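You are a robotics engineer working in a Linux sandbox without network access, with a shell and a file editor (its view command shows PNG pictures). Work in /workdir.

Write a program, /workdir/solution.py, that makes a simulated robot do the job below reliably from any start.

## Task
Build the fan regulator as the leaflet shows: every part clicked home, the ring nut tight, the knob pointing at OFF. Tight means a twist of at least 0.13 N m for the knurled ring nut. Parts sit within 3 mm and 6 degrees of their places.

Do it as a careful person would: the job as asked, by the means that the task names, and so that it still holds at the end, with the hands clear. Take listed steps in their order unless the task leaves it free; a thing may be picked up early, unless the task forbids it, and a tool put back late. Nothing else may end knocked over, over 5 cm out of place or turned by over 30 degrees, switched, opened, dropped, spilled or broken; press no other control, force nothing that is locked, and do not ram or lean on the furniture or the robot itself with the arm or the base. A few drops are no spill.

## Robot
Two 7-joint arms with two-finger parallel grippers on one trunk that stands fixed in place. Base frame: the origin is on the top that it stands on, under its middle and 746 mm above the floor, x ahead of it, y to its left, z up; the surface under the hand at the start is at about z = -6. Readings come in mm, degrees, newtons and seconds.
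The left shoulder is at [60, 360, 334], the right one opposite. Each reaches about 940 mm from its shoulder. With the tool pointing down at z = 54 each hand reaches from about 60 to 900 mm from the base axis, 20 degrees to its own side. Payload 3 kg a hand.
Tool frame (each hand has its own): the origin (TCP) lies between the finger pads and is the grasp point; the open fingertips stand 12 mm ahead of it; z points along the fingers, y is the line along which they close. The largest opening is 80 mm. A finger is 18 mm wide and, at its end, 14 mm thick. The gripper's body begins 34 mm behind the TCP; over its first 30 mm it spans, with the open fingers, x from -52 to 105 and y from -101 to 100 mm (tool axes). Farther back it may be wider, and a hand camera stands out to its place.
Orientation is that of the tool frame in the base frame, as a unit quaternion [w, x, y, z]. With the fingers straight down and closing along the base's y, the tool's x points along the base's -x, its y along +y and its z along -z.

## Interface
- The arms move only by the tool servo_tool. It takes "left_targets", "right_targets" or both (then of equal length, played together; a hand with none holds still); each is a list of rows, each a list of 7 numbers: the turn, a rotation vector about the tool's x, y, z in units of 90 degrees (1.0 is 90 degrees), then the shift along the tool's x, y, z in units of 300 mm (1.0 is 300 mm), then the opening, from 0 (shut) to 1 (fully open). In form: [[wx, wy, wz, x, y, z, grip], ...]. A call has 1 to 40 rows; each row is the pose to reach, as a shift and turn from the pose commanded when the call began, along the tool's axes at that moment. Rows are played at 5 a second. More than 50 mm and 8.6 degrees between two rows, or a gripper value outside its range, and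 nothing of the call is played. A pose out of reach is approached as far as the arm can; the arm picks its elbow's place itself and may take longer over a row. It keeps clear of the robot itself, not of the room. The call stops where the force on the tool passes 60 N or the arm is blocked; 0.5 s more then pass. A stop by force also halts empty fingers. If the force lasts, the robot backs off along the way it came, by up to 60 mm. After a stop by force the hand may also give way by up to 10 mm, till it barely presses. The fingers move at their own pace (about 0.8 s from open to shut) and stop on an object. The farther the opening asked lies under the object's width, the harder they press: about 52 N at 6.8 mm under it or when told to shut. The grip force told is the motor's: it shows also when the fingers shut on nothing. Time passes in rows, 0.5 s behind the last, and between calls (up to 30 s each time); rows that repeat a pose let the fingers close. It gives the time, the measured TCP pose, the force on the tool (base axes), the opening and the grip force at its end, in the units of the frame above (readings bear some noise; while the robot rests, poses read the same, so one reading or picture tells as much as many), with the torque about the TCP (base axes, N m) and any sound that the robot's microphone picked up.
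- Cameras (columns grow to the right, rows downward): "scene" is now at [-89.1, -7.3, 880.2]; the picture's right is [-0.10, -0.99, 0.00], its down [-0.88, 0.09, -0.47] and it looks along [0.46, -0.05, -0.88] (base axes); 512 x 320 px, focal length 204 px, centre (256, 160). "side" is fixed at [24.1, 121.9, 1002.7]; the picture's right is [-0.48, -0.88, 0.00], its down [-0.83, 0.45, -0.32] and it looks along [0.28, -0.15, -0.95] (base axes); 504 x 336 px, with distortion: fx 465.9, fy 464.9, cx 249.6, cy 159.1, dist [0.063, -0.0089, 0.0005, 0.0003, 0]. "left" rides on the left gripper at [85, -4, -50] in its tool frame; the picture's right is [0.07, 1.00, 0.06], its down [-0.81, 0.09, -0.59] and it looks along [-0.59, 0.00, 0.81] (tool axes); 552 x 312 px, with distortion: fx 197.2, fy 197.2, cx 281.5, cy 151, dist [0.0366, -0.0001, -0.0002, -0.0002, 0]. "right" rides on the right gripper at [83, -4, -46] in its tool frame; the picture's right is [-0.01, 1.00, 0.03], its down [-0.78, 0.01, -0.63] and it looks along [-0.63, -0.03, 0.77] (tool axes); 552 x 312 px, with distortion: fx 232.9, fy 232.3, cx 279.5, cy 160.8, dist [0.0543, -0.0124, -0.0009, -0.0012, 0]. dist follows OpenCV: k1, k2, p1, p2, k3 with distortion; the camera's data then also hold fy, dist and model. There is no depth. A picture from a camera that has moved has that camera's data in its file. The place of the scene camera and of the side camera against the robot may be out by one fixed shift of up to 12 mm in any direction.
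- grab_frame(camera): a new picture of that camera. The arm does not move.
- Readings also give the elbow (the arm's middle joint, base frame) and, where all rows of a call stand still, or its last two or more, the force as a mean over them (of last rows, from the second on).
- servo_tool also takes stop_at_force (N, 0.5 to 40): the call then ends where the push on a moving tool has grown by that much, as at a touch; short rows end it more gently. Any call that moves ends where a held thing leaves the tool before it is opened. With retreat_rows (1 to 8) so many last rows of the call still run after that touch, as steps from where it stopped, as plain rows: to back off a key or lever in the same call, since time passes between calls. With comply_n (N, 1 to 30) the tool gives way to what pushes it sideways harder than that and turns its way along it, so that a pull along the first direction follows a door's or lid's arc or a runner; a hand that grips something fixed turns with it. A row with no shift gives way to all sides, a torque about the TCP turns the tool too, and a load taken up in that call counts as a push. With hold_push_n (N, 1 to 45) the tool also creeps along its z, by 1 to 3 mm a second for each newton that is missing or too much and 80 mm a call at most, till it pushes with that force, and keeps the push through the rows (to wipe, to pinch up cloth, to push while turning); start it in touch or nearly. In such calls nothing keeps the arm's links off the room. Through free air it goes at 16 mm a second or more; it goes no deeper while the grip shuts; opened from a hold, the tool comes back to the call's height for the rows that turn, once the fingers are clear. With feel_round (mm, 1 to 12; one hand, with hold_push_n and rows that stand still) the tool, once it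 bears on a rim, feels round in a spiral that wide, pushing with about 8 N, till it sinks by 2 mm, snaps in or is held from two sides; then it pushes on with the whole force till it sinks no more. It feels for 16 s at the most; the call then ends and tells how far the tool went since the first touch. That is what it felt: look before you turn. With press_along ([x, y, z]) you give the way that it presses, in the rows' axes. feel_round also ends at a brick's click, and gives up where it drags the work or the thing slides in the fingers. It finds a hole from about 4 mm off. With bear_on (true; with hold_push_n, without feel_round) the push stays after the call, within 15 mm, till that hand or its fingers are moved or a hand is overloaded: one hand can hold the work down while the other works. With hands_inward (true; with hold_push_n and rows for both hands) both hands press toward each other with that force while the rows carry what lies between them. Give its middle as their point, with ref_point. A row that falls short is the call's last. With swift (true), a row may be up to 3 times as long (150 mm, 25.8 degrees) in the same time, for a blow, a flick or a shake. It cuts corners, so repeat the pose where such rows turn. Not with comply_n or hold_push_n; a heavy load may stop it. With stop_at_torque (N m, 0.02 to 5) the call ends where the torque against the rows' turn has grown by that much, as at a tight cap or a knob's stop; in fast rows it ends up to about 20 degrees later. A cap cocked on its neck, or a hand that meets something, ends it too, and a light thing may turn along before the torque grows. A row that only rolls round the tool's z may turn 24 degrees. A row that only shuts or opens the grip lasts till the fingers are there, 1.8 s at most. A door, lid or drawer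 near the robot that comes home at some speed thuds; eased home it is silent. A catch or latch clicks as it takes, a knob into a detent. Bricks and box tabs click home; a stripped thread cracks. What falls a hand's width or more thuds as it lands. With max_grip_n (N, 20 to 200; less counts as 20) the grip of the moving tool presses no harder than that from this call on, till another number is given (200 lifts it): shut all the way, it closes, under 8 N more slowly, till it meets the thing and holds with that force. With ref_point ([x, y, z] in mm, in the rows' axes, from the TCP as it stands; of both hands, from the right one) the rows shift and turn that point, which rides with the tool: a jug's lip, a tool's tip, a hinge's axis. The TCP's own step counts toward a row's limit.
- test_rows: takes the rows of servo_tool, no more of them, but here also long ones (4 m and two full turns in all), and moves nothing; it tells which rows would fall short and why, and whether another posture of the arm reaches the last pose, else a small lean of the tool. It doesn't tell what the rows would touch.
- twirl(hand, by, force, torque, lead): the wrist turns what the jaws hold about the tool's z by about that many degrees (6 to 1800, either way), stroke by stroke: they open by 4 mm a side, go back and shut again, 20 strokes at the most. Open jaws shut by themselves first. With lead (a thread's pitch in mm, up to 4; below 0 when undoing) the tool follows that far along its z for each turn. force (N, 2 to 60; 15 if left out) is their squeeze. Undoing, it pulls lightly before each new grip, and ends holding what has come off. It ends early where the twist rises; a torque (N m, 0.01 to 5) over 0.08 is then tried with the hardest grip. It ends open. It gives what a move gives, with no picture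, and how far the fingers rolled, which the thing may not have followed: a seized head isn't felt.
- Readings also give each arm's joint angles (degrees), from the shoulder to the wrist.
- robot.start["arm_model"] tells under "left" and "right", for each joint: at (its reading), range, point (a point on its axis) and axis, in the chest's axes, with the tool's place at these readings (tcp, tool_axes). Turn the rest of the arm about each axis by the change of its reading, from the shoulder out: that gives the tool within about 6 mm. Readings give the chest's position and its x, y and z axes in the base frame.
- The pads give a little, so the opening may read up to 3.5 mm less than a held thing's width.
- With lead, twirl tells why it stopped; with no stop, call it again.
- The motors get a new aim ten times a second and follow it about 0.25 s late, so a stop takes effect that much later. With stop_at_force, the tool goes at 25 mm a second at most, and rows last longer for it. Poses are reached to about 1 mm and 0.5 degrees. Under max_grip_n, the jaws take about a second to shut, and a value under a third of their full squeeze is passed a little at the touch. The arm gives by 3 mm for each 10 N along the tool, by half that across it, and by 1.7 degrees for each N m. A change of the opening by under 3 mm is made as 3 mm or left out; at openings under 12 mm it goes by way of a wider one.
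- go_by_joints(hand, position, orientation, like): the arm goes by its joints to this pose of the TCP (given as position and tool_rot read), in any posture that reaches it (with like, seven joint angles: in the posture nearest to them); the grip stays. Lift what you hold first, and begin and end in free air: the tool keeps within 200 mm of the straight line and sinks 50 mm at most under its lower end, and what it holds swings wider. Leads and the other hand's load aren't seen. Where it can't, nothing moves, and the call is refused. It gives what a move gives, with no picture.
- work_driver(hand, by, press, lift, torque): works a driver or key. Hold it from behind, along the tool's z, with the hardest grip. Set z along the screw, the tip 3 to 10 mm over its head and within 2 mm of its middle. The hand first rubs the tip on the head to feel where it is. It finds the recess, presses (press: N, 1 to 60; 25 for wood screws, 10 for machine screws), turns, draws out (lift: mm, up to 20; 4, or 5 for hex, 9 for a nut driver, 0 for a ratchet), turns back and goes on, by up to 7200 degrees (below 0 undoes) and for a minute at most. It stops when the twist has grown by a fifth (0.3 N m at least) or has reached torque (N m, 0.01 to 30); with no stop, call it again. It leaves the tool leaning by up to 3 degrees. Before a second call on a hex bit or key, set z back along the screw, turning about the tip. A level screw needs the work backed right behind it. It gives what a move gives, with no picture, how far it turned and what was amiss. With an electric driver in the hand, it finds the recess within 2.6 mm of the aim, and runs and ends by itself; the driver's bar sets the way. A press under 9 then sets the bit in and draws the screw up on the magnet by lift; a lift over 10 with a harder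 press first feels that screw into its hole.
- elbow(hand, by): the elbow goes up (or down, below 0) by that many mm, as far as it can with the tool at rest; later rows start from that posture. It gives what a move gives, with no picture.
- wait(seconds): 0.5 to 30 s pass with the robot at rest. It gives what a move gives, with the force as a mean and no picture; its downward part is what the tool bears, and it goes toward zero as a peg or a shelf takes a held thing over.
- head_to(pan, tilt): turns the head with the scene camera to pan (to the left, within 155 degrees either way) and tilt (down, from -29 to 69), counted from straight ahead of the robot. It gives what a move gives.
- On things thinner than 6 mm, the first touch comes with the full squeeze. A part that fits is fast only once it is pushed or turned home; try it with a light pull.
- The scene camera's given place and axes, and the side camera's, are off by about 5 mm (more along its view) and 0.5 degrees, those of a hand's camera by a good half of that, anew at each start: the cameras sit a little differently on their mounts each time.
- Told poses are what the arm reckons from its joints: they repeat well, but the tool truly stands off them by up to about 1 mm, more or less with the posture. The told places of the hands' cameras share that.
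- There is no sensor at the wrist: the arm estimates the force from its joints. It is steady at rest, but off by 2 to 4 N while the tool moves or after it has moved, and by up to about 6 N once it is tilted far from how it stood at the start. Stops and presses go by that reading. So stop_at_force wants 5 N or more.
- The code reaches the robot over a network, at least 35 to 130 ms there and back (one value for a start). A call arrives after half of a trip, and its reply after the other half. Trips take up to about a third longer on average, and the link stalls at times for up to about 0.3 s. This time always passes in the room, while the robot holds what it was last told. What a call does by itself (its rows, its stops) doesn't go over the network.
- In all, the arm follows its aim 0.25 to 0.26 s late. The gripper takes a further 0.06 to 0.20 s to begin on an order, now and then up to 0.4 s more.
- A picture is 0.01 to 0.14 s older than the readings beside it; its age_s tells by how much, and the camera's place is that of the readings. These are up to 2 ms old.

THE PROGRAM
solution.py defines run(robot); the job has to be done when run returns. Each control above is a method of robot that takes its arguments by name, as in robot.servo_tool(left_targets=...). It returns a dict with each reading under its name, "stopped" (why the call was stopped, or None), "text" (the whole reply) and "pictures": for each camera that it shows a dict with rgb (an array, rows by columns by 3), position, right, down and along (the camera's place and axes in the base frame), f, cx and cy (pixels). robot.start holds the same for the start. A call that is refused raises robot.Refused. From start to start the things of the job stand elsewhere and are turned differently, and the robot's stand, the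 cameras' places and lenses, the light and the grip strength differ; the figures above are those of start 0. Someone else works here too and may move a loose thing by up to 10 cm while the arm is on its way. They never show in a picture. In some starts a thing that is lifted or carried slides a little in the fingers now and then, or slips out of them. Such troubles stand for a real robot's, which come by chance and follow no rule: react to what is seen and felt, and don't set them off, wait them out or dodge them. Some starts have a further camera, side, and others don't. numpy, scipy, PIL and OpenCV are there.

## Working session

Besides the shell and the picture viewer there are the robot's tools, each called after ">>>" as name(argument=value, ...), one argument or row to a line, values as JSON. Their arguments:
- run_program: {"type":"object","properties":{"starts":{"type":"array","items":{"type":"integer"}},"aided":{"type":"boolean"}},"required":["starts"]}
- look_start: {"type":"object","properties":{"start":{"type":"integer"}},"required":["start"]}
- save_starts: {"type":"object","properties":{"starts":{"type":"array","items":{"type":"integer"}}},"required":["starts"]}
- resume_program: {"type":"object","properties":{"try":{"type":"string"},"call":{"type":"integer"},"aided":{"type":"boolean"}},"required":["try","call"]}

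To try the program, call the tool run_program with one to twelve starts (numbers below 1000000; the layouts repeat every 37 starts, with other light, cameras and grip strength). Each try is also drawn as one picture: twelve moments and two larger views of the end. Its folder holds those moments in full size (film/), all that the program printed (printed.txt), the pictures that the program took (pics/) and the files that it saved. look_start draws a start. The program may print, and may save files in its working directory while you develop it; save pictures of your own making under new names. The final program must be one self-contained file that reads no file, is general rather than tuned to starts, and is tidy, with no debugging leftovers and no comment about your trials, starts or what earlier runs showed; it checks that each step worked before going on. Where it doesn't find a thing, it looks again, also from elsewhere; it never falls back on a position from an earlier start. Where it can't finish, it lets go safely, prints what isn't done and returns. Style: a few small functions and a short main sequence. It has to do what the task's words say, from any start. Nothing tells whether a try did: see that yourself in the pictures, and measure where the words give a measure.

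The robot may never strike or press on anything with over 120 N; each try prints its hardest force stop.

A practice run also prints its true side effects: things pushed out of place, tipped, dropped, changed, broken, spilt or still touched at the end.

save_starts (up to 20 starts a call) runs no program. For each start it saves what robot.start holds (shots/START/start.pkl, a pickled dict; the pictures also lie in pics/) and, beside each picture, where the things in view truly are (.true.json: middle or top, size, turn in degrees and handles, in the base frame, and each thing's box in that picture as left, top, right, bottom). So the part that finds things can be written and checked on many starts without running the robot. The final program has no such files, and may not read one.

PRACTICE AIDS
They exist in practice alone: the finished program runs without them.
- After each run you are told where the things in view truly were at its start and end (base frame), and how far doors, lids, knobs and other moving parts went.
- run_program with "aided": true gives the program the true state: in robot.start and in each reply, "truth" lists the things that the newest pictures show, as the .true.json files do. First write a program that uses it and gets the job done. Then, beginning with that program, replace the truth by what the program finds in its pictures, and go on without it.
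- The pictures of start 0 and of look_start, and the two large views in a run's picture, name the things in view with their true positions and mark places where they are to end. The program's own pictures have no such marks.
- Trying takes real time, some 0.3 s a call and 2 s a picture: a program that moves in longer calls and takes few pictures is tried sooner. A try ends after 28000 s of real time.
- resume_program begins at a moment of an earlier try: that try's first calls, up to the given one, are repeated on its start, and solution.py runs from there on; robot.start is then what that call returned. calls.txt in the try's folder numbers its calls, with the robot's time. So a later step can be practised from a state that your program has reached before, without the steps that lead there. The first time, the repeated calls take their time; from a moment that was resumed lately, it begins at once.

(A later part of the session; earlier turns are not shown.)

View /workdir/dev/m.png

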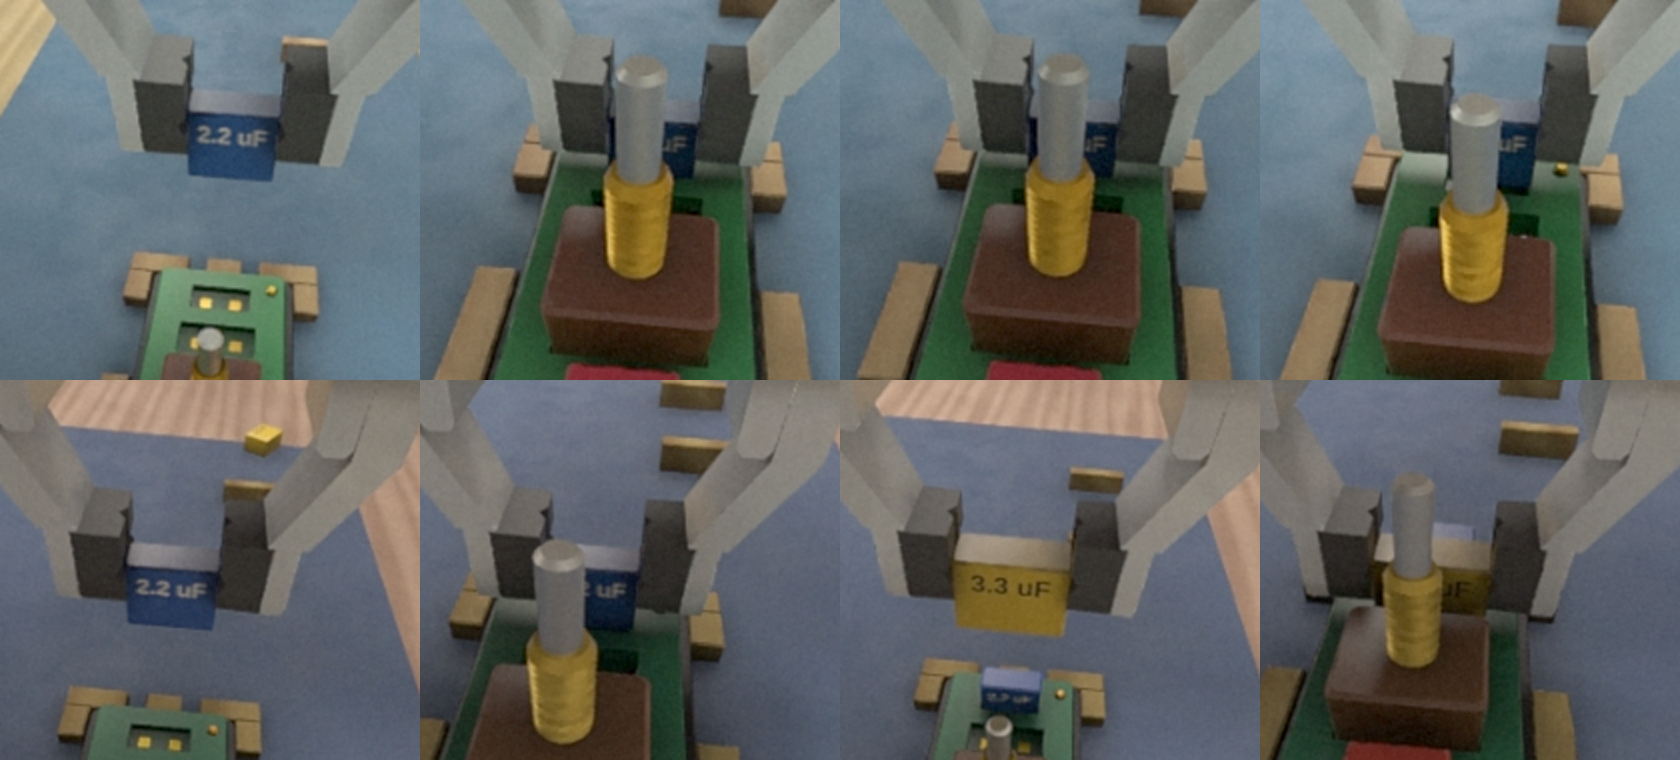

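```bash
cd /workdir/dev; ls; wc -l *.py; cat mkf.sh mkd.sh; cat h_work.py
```

```text
__pycache__
a_core.py
b_fit.py
bad.sh
c1.py
c10.py
c11.py
c12.py
c13.py
c2.py
c3.py
c4.py
c5.py
c6.py
c7.py
c8.py
c9.py
c_kit.py
d1.py
d_move.py
data.py
dbg.py
e1.py
e2.py
e3.py
e4.py
e5.py
e53.py
e54.py
e55.py
e56.py
e57.py
e58.py
e59.py
e60.py
e61.py
e_see.py
ed.py
ev.sh
f_plan.py
fake.py
g_bench.py
h1.py
h2.py
h3.py
h_work.py
i1.py
j3.py
l1.py
lg.sh
lib0.py
m.png
m2.png
meas.py
mk.sh
mkd.sh
mkf.sh
mont.py
n1.py
n2.py
n3.py
nr.py
old
only.py
only2.py
only_nut.py
p1.py
p2.py
p3.py
p4.py
p5.py
p6.py
p7.py
p8.py
p9.py
pk.py
q1.py
rb.py
res.py
resume.txt
s1.py
s2.py
s3.py
s4.py
s5.py
smoke.py
sp.sh
st.py
t1.py
tru.py
undef.py
util.py
v1.py
v2.py
v3.py
v4.py
w1.py
w2.py
w3.py
w4.py
w5.py
x10.py
x2.py
x3.py
x4.py
x5.py
x6.py
x7.py
x8.py
x9.py
x_nut.py
xp.py
   298 a_core.py
   229 b_fit.py
    32 c1.py
    12 c10.py
    19 c11.py
    20 c12.py
    12 c13.py
    17 c2.py
    13 c3.py
    10 c4.py
    14 c5.py
    10 c6.py
    41 c7.py
    15 c8.py
    30 c9.py
    94 c_kit.py
    24 d1.py
   138 d_move.py
    13 data.py
    45 dbg.py
   295 e1.py
    33 e2.py
   109 e3.py
    29 e4.py
    35 e5.py
    87 e53.py
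    10 e54.py
    20 e55.py
    32 e56.py
    84 e57.py
    12 e58.py
    15 e59.py
    13 e60.py
     6 e61.py
   244 e_see.py
     4 ed.py
   178 f_plan.py
     5 fake.py
   159 g_bench.py
    15 h1.py
    30 h2.py
    16 h3.py
   408 h_work.py
    14 i1.py
     8 j3.py
     5 l1.py
    38 lib0.py
    30 meas.py
    10 mont.py
    11 n1.py
     9 n2.py
    14 n3.py
    22 nr.py
    10 only.py
     4 only2.py
     9 only_nut.py
    41 p1.py
     9 p2.py
    12 p3.py
    12 p4.py
     6 p5.py
    16 p6.py
    11 p7.py
    11 p8.py
    10 p9.py
    27 pk.py
    33 q1.py
    24 rb.py
     9 res.py
    10 s1.py
    23 s2.py
    20 s3.py
    16 s4.py
    15 s5.py
    34 smoke.py
    17 st.py
     7 t1.py
    10 tru.py
    12 undef.py
    35 util.py
     5 v1.py
     6 v2.py
    13 v3.py
     9 v4.py
    14 w1.py
     9 w2.py
    25 w3.py
    29 w4.py
    26 w5.py
    21 x10.py
    35 x2.py
    41 x3.py
    32 x4.py
    20 x5.py
    31 x6.py
    26 x7.py
    36 x8.py
    62 x9.py
    40 x_nut.py
     4 xp.py
  4013 total
#!/bin/bash
cd /workdir/dev; cat a_core.py b_fit.py c_kit.py d_move.py e_see.py f_plan.py g_bench.py h_work.py | grep -v '# DEBUG' | python -c "
import sys,re
s=sys.stdin.read(); s=re.sub(r'\n+(# -{20})',r'\n\n\n\1',s); sys.stdout.write(s.rstrip()+'\n')" > /workdir/solution.py; python undef.py /workdir/solution.py; python -m py_compile /workdir/solution.py; wc /workdir/solution.py
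#!/bin/bash
cd /workdir/dev; cat a_core.py b_fit.py c_kit.py d_move.py e_see.py f_plan.py g_bench.py h_work.py dbg.py > /workdir/solution.py; python undef.py /workdir/solution.py


# ---------------------------------------------------------------- picking up and setting down

def recognise(bench, part, views, place):
    """Measures the part near the place and notes it there if it fits well enough; tells whether it does."""
    sights = bench.sights(views)
    thing, quality = measure(part, sights, bench, place)
    log(" locate", [s.view.arm.side[0] + str(s.view.index) for s in sights][::2], "q%.2f a%.2f" % (quality, agreement(part, thing, sights, bench.screens(part)) if thing else 0), versus(part, thing))  # DEBUG
    least = max(0.36 - 0.04 * sum(doubted is part for doubted, _ in bench.doubts), 0.2)
    least += np.clip(bench.nest.like(MAT).distance(place) - 90, 0, 30) / 120
    if part is TERMINAL and bench.nest.distance(place) < 20:  # It has the board's colour.
        least = 0.5
    if quality < least or agreement(part, thing, sights, bench.screens(part)) < -0.2:
        return False
    if part is NUT and thing.pose[2, 2] < 0:
        thing = thing.at(thing.frame(2 * part.middle) @ FLIPS[1])
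    rim = thing.outer(part.shape.edges[:, :3])
    gap = (rim[:, 2] - bench.floor(rim)).min()
    bench.loose[part] = thing.at(shift(-gap * Z) @ thing.pose) if abs(gap) < 2.5 else thing
    return True


def locate(bench, part):
    """Measures the part from close by, if it can with the arm that is likely to take it."""
    place, rough = bench.loose[part].outer(part.middle), best_move(bench, part, easy_grasps)
    bench.use(rough.arm if rough else bench.active)
    if not recognise(bench, part, look_around(bench, bench.arms, place), place):
        bench.doubts.append((part, place))
        raise Failed(f"the {part.name} is not where it seemed to be")


def look_again(bench, part):
    """Looks for a part that was lost: in its seat if it may have dropped there, then all over the table."""
    seat = bench.seated(part).outer(part.middle)
    views = look_around(bench, [bench.active], seat)
    follow_nest(bench, views)
    if not (part in bench.handled and recognise(bench, part, views, seat)):
        take_stock(bench, views + survey(bench))
    if part not in bench.loose:
        raise Failed(f"the {part.name} is not in sight")


def lower(arm, pose, tolerance):
    """Moves straight to the pose and stops at a touch, which may come early by the tolerance."""
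    if not arm.move(pose, 8, stop_at_force=8) and arm.is_at(pose, 4, 4):
        arm.settle(pose)
    if not arm.is_at(pose, tolerance, 4):
        log("   lower stopped", arm.position - pose[:3, 3], arm.force, arm.reply["stopped"], arm.look().index)  # DEBUG
        raise Failed("the hand met something on its way down")


def rise(bench, arm):
    """Lifts the hand clear of everything near it; tells what stopped it, if anything did."""
    return arm.move(raised(arm.pose, bench.above(arm, arm.pose)[2, 3]), 15)


def check_grip(arm, grasp):
    if not -4.5 < arm.width - grasp.width < (2 if grasp.final else 12):
        raise Failed(f"the hand holds {arm.width:.0f} mm instead of {grasp.width:.0f} mm")


def reach_for(bench, part):
    """Brings a hand over the part for the best move that its arm can follow; gives that move, or None."""
    bench.out_of_reach.clear()
    for _ in range(15):
        move = best_move(bench, part, easy_grasps) or best_move(bench, part, awkward_grasps)
        if not move or bench.go_above(move.arm, move.grasp.pose, move.grasp.opening):
            return move
        bench.out_of_reach.append(move)
    return None


def drag(bench, part):
    """Draws a part that the jaws can't get round into the open."""
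    for _, arm, pose, way in sorted(drags(bench, part), key=lambda option: -option[0])[:15]:
        if bench.go_above(arm, pose, 0):
            lower(arm, shift(5 * Z) @ pose, 6)
            arm.move(shift(-15 * Z) @ pose, 2.5, stop_at_force=6)
            log(" DRAG", arm.side, way, arm.position - pose[:3, 3], arm.force, arm.look().index)  # DEBUG
            arm.move(shift(-1.5 * Z) @ arm.pose)
            arm.move(shift(way) @ arm.pose, 5, stop_at_force=20)
            log("  dragged", arm.position - pose[:3, 3], arm.force, arm.look().index, brief(tru(part)))  # DEBUG
            bench.loose[part] = bench.loose[part].at(shift(way) @ bench.loose[part].pose)
            rise(bench, arm)
            return
    raise Failed(f"no way to take the {part.name} was found")


def pick_up(bench, part, arm, grasp):
    lower(arm, grasp.pose, 3)
    arm.set_opening(0)
    bench.handled.add(part)
    held = inv(arm.pose) @ grasp.pose @ grasp.held
    arm.load = bench.loose[part].at(placed(grasp.held, [held[0, 3], grasp.held[1, 3], held[2, 3]]))
    log(" picked", arm.side, "tilt %.0f->%.0f cost %.1f" % (angle_between(arm.pose[:3, 2], -Z), grasp.tilt, grasp.cost), "FINAL" * int(grasp.final), "w %.1f/%.1f" % (arm.width, grasp.width), "t%d" % arm.reply["t"], "call", arm.robot.n)  # DEBUG
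    check_grip(arm, grasp)


def let_go(bench, arm):
    arm.set_opening(arm.width + 9)
    arm.load = None
    rise(bench, arm)


def carry(bench, arm, poses):
    """Lifts the load and takes it to above the first of the hand's poses that it can reach; gives that pose."""
    if rise(bench, arm):
        raise Failed("the part did not come up with the hand")
    for pose in itertools.islice(poses, 12):
        if bench.go_above(arm, pose, arm.opening):
            return pose
    raise Failed("the part can't be carried there")


def put_down(bench, part, arm, poses):
    """Sets the held part down with the hand at one of these poses; again and more firmly if it clings to a pad."""
    pose, load = carry(bench, arm, poses), arm.load
    for depth in (0, 3, 3, 3):
        lower(arm, shift(-depth * Z) @ pose, 14)
        bench.loose[part] = load.at(arm.pose @ load.pose)
        if norm(arm.position - pose[:3, 3]) > 1 or arm.width < 3 or depth: log("  put down", "CLINGS" * bool(depth), arm.position - pose[:3, 3], arm.force, arm.width)  # DEBUG
        let_go(bench, arm)
        arm.set_opening(0)
        if arm.width < 3:
            break
    arm.set_opening(80)


def stage(bench, part, move):
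    """Sets the held part down in the open, turned as the move has it."""
    targets = itertools.chain([move.target], (pose for _, pose in set_downs(bench, part, move.grasp, move.arm)))
    put_down(bench, part, move.arm, (target @ inv(move.arm.load.pose) for target in targets))


def recover(bench, part, move):
    """Empties the hand after a mishap: the part goes back where it lay, or else down where it is."""
    arm = bench.active
    try:
        arm.set_opening(arm.opening)
        if arm.load and arm.width > 3 and not bench.clicked and not arm.is_at(move.grasp.pose, 5, 181):
            put_down(bench, part, arm, [move.grasp.pose])
    except Failed:
        arm.move(shift((bench.floor(arm.position) - arm.position[2]) * Z) @ arm.pose, 8, stop_at_force=8)
    if arm.load:
        let_go(bench, arm)
    rise(bench, arm)


# ---------------------------------------------------------------- seating

# Where a part is offered, from the middle of its seat outward, till it goes in.
OFFERS = np.vstack([np.zeros((2, 2)), circle(2.2)[[0, 6, 2, 8, 4, 10]], np.zeros(2), circle(4.4)])


def refit(thing, views, slack, others=()):
    """The thing fitted where it should be, or farther off if it fits clearly better there; and how well."""
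    near, far = (fit(thing, views, slack, (*first, 3, 2, 1.5, 1.5), others) for first in [(), (14, 7)])
    refit.debug = "q%.2f/%.2f" % (near[1], far[1])  # DEBUG
    return far if far[1] > near[1] + 0.1 else near


def follow_load(arm, part, view):
    """Measures how far the part has slid down in the fingers."""
    in_hand = copy.copy(view)
    in_hand.tool = np.eye(4)
    slack = [0.3, 0.1, 3, 0.3, 3, 4] if part is KNOB else [0.1, 0.1, 3, 0.2, 0.3, 0.2]
    load, quality = refit(arm.load, [in_hand], slack)
    log("  load", view.index, refit.debug, load.outer(part.middle) - arm.load.outer(part.middle), rotvec_of(load.pose @ inv(arm.load.pose)).round(1), versus(part, load.at(view.tool @ load.pose)))  # DEBUG
    if quality < 0.3:
        raise Failed(f"the {part.name} has slipped")
    arm.load = load


def follow_nest(bench, views, least=0.0):
    """Corrects the nest's place by the largest part on it, if that has moved by at least so much."""
    if not views:
        return
    hosts = [bench.seated(part) for part in (COVER, BOARD) if part in bench.fitted] + [bench.nest]
    host, load = hosts[0], bench.active.load
    others = [thing for thing in bench.built() if thing.corners()[:, 2].max() > host.corners()[:, 2].max()]
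    others += [load.at(views[0].tool @ load.pose)] if load else []
    found, quality = refit(host, views, [3, 3, 1, 0, 0, 1], others)
    found = placed(found.pose, [*found.position[:2], host.position[2]])
    log("  host", len(views), refit.debug, (found[:2, 3] - host.position[:2]).round(1), rotvec_of(found @ inv(host.pose))[2:].round(1))  # DEBUG
    if quality > 0.45 and not are_near(found, host.pose, least, least):
        bench.nests = {arm: nest.at(found @ inv(host.pose) @ nest.pose) for arm, nest in bench.nests.items()}


def insert(bench, part, move):
    """Lowers the part into its seat, or the nut to just over its thread.

    Where the part lands on the rim, it is lifted and offered a little aside.
    """
    def hand(*offset):
        return bench.nest.pose @ shift(*offset) @ seat @ inv(arm.load.pose)

    arm, seat, height, rim = move.arm, inv(bench.nest.pose) @ move.target, part.lead, 3.8
    carry(bench, arm, [hand(0, 0, 0)])
    check_grip(arm, move.grasp)
    view = arm.look()
    follow_load(arm, part, view)
    follow_nest(bench, [view], least=1.5)
    for x, y in OFFERS:
        lower(arm, hand(x, y, height), 4)
        arm.move(hand(x, y, 13.5 if part is NUT else -8), 2.5, stop_at_force=6)
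        check_grip(arm, move.grasp)
        height = arm.position[2] - hand(0, 0, 0)[2, 3]
        log("  touch", (inv(bench.nest.pose) @ arm.pose @ arm.load.pose - seat)[:3, 3].round(1), arm.force, *bench.sounds, arm.look().index, versus(part, bench.seated(part)))  # DEBUG
        if bench.clicked or height < (16.5 if part is NUT else rim - 1.5):
            return
        arm.move(shift(3 * Z) @ arm.pose)
        rim, height = np.clip(height, rim, 5), height + 2.5
    raise Failed(f"the {part.name} does not go into its seat")


def press(bench, part):
    """Pushes down till the part clicks or the push is firm, then eases off. The arm gives 0.3 mm a newton."""
    arm, firm = bench.active, 20 if part is DIAL else 54
    trace = []  # DEBUG
    for _ in range(16):
        step = min(0.3 * (firm + 4 - arm.force[2]), 2.5)
        if bench.clicked or arm.force[2] > firm or arm.move(shift(-step * Z) @ arm.pose, 1.5):
            break
        trace.append("%.1f/%.0f" % (arm.position[2], arm.force[2]))  # DEBUG
    for _ in range(4):
        if arm.force[2] > 7:
            arm.move(shift(0.3 * (arm.force[2] - 3) * Z) @ arm.pose, 2)
    log("  press", *trace[:1], *trace[-2:], *arm.sounds or ["NO CLICK"])  # DEBUG


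def press_with_fingertips(bench, part):
    """Presses on the part's top: on the switch's shaft with one finger, on the board and the cover from beside it."""
    arm, top = bench.active, bench.seated(part).outer([0, 5, part.shape.high[2]] if part is SWITCH else 2 * part.middle)
    arm.opening = 0 if part.small else 34
    log("  FINGERTIPS", part.name)  # DEBUG
    poses = [hand_pose(top, bearing(bench.nest.pose[:3, 0]) + yaw) for yaw in (0, 180)]
    pose = carry(bench, arm, sorted(poses, key=arm.strain))
    lower(arm, shift(20 * Z) @ pose, 3)
    arm.move(pose, 2.5, stop_at_force=6)
    press(bench, part)
    rise(bench, arm)


def mend(bench):
    """After something was heard to pop loose, presses on each fitted part that can still be reached."""
    hidden = {COVER: set(PARTS[:PARTS.index(COVER)]) - {SWITCH}, DIAL: {COVER}, NUT: {NUT}, KNOB: {SWITCH}}
    for part in bench.fitted:
        if not any(part in hidden.get(other, ()) for other in bench.fitted):
            bench.sounds.clear()
            press_with_fingertips(bench, part)


def wind_back(arm, pose):
    """Opens the jaws and turns them round the nut to the pose."""
    arm.set_opening(NUT.size[0] + 8)
    start = raised(arm.pose, pose[2, 3])
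    arm.play([start, *arm.sweep(start, placed(pose, start[:3, 3]))])
    arm.raise_elbow()
    lower(arm, pose, 5)


def holds_twist(arm, pose, lead):
    """Twists the nut with about twice the torque asked for; tells whether it withstands that."""
    wind_back(arm, pose)
    reply = arm.call("twirl", hand=arm.side, by=80, force=30, torque=0.25, lead=lead)
    log("  twirl", reply.get("fingers rolled"), (reply["stopped"] or "")[-30:], arm.position - pose[:3, 3], arm.force, arm.joints[2], *arm.sounds, arm.look().index, brief(tru(NUT)))  # DEBUG
    if "come off" in str(reply["stopped"]):
        arm.sounds.append("pop")
    return "torque asked for" in str(reply["stopped"])


def screw_on(bench, arm):
    """Lets the nut settle on its thread, runs it down and tightens it; tells whether it is tight.

    So as not to pull the switch out, the hand grips lightly, bears down and turns about the middle of the base's play.
    """
    def hand(roll, height):
        return hand_pose([*axis[:2], max(height, lowest)], bearing(axis - arm.shoulder) - 45 * arm.sign - roll)

    play = bench.middles[arm] - bench.nest.position
    axis = bench.nest.position + np.clip(play, -1.5, 1.5) * (norm(play[:2]) < 2.8)
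    lowest = (bench.seated(NUT).pose @ inv(arm.load.pose))[2, 3] + 0.8
    height, lead = min(arm.position[2], lowest + 8), 1.5 * arm.load.scale
    wind_back(arm, hand(-15, height))
    arm.set_opening(0, most_squeeze=20)
    arm.play([arm.pose @ turn(angle * Z) for angle in range(1, 31)])  # Slowly, or the thread catches with a jolt.
    log("  stroke slow", *arm.sounds)  # DEBUG
    for _ in range(20):
        wind_back(arm, hand(-105, height))
        arm.set_opening(0, most_squeeze=20)
        height -= lead * 210 / 360
        arm.play([shift(-1.5 * Z) @ pose for pose in [arm.pose, *arm.sweep(arm.pose, hand(105, height))]])
        log("  stroke", (arm.reply["stopped"] or "")[:70], arm.position - hand(0, height)[:3, 3], arm.force, arm.width, arm.joints[::2], *arm.sounds, arm.look().index, brief(tru(NUT)))  # DEBUG
        if height < lowest and all(holds_twist(arm, hand(0, lowest), lead) for _ in range(2)):
            return True
    return False


def inspect(bench, part):
    """Measures the nest and the part on it from several sides; gives the part's pose against its seat."""
    views = look_around(bench, [bench.active], bench.seated(part).outer(2 * part.middle))
    if not views:
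        raise Failed(f"the {part.name} can't be seen")
    if part not in (BOARD, COVER):
        follow_nest(bench, views)
    found, quality = refit(bench.loose[part], views, [1, 1, 3, 2, 2, 5], bench.built())
    if part is KNOB:
        found, quality = refined(part, found, views, bench.built())
    log("  inspect", views[0].index, refit.debug, (found.position - bench.seated(part).position).round(1), rotvec_of(inv(bench.nest.pose) @ found.pose).round(1), *bench.sounds, versus(part, found))  # DEBUG
    bench.loose[part] = found
    return views, quality


def sits_right(bench, part):
    """Whether the part was measured in its seat and pointing the right way."""
    off = inv(bench.seated(part).pose) @ bench.loose[part].pose
    yaw = 0 if part is NUT else min(abs(bearing((off @ spin)[:3, 0])) for spin in part.ways_round)
    return norm(off[:3, 3]) < 2.5 and angle_between(off[:3, 2], Z) < 3.5 and yaw < 3


def confirm(bench, part, fast):
    """Looks whether the part is in its seat, presses it home if it isn't fast yet, and notes it as fitted."""
    views, quality = inspect(bench, part)
    seated = quality > 0.3 and sits_right(bench, part) or bench.clicked and part not in (DIAL, NUT, KNOB)
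    if seated and not fast and part is not NUT:
        press_with_fingertips(bench, part)
        fast = "snap" in bench.sounds
    if seated and fast:
        del bench.loose[part]
        bench.fitted.append(part)
        if part in (BOARD, COVER):
            follow_nest(bench, views)
        if "pop" in bench.sounds:
            mend(bench)
    log("  FITTED" if part in bench.fitted else "  NOT FITTED", "seated" if seated else "UNSEATED")  # DEBUG


def mount(bench, part, move):
    """Seats the held part and makes it fast. A nut or knob that is on the shaft already is only turned."""
    arm = move.arm
    if part.round and norm(bench.nest.inner(bench.loose[part].position)[:2]) < 3:
        arm.play(arm.sweep(arm.pose, placed(move.target @ inv(arm.load.pose), arm.position)))
    else:
        insert(bench, part, move)
    if part is NUT:
        fast = screw_on(bench, arm)
    else:
        press(bench, part)
        fast = bench.clicked or part is DIAL
    bench.loose[part] = bench.seated(part)
    let_go(bench, arm)
    confirm(bench, part, fast)


# ---------------------------------------------------------------- the job

STEPS = 20  # How often a part may be taken up, to stand it up, to seat it or after a mishap.


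def advance(bench, part):
    """Finds the part and takes it one step nearer to its seat."""
    move, lost = None, part not in bench.loose
    try:
        if lost:
            look_again(bench, part)
        locate(bench, part)
        if lost and part not in (DIAL, NUT) and sits_right(bench, part):
            confirm(bench, part, bench.clicked)
        elif move := reach_for(bench, part):
            bench.tried.append(move)
            pick_up(bench, part, move.arm, move.grasp)
            (mount if move.grasp.final else stage)(bench, part, move)
        else:
            drag(bench, part)
    except Failed as failure:
        print(f"Looking again: {failure}.")
        log(" FAILED", failure, "t%d" % bench.active.reply["t"], "call", bench.active.robot.n, *bench.sounds)  # DEBUG
        recover(bench, part, move)
        bench.loose.pop(part, None)


def build(bench):
    for arm in bench.arms:
        lifted = raised(arm.pose, 320)
        arm.play(through(arm.pose, [lifted, shift(min(540 - lifted[0, 3], 0) * X) @ lifted]))
        park(bench, arm)
    find_kit(bench)
    for part in PARTS:
        TAG[0] = part.name; log(part.name, "t%d" % bench.active.reply["t"], "call", bench.active.robot.n)  # DEBUG
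        bench.sounds.clear()
        bench.tried.clear()
        for _ in range(STEPS):
            if part not in bench.fitted:
                advance(bench, part)
        if part not in bench.fitted and KEEP_GOING: log("GAVE UP", part.name); continue  # DEBUG
        if part not in bench.fitted:
            raise Failed(f"the {part.name} could not be fitted")


def run(robot):
    bench = Bench(robot)
    try:
        build(bench)
    except Failed as failure:
        print(f"Stopped: {failure}. Not fitted:", ", ".join(part.name for part in PARTS if part not in bench.fitted))
    with contextlib.suppress(Failed):
        park(bench, bench.active)
```

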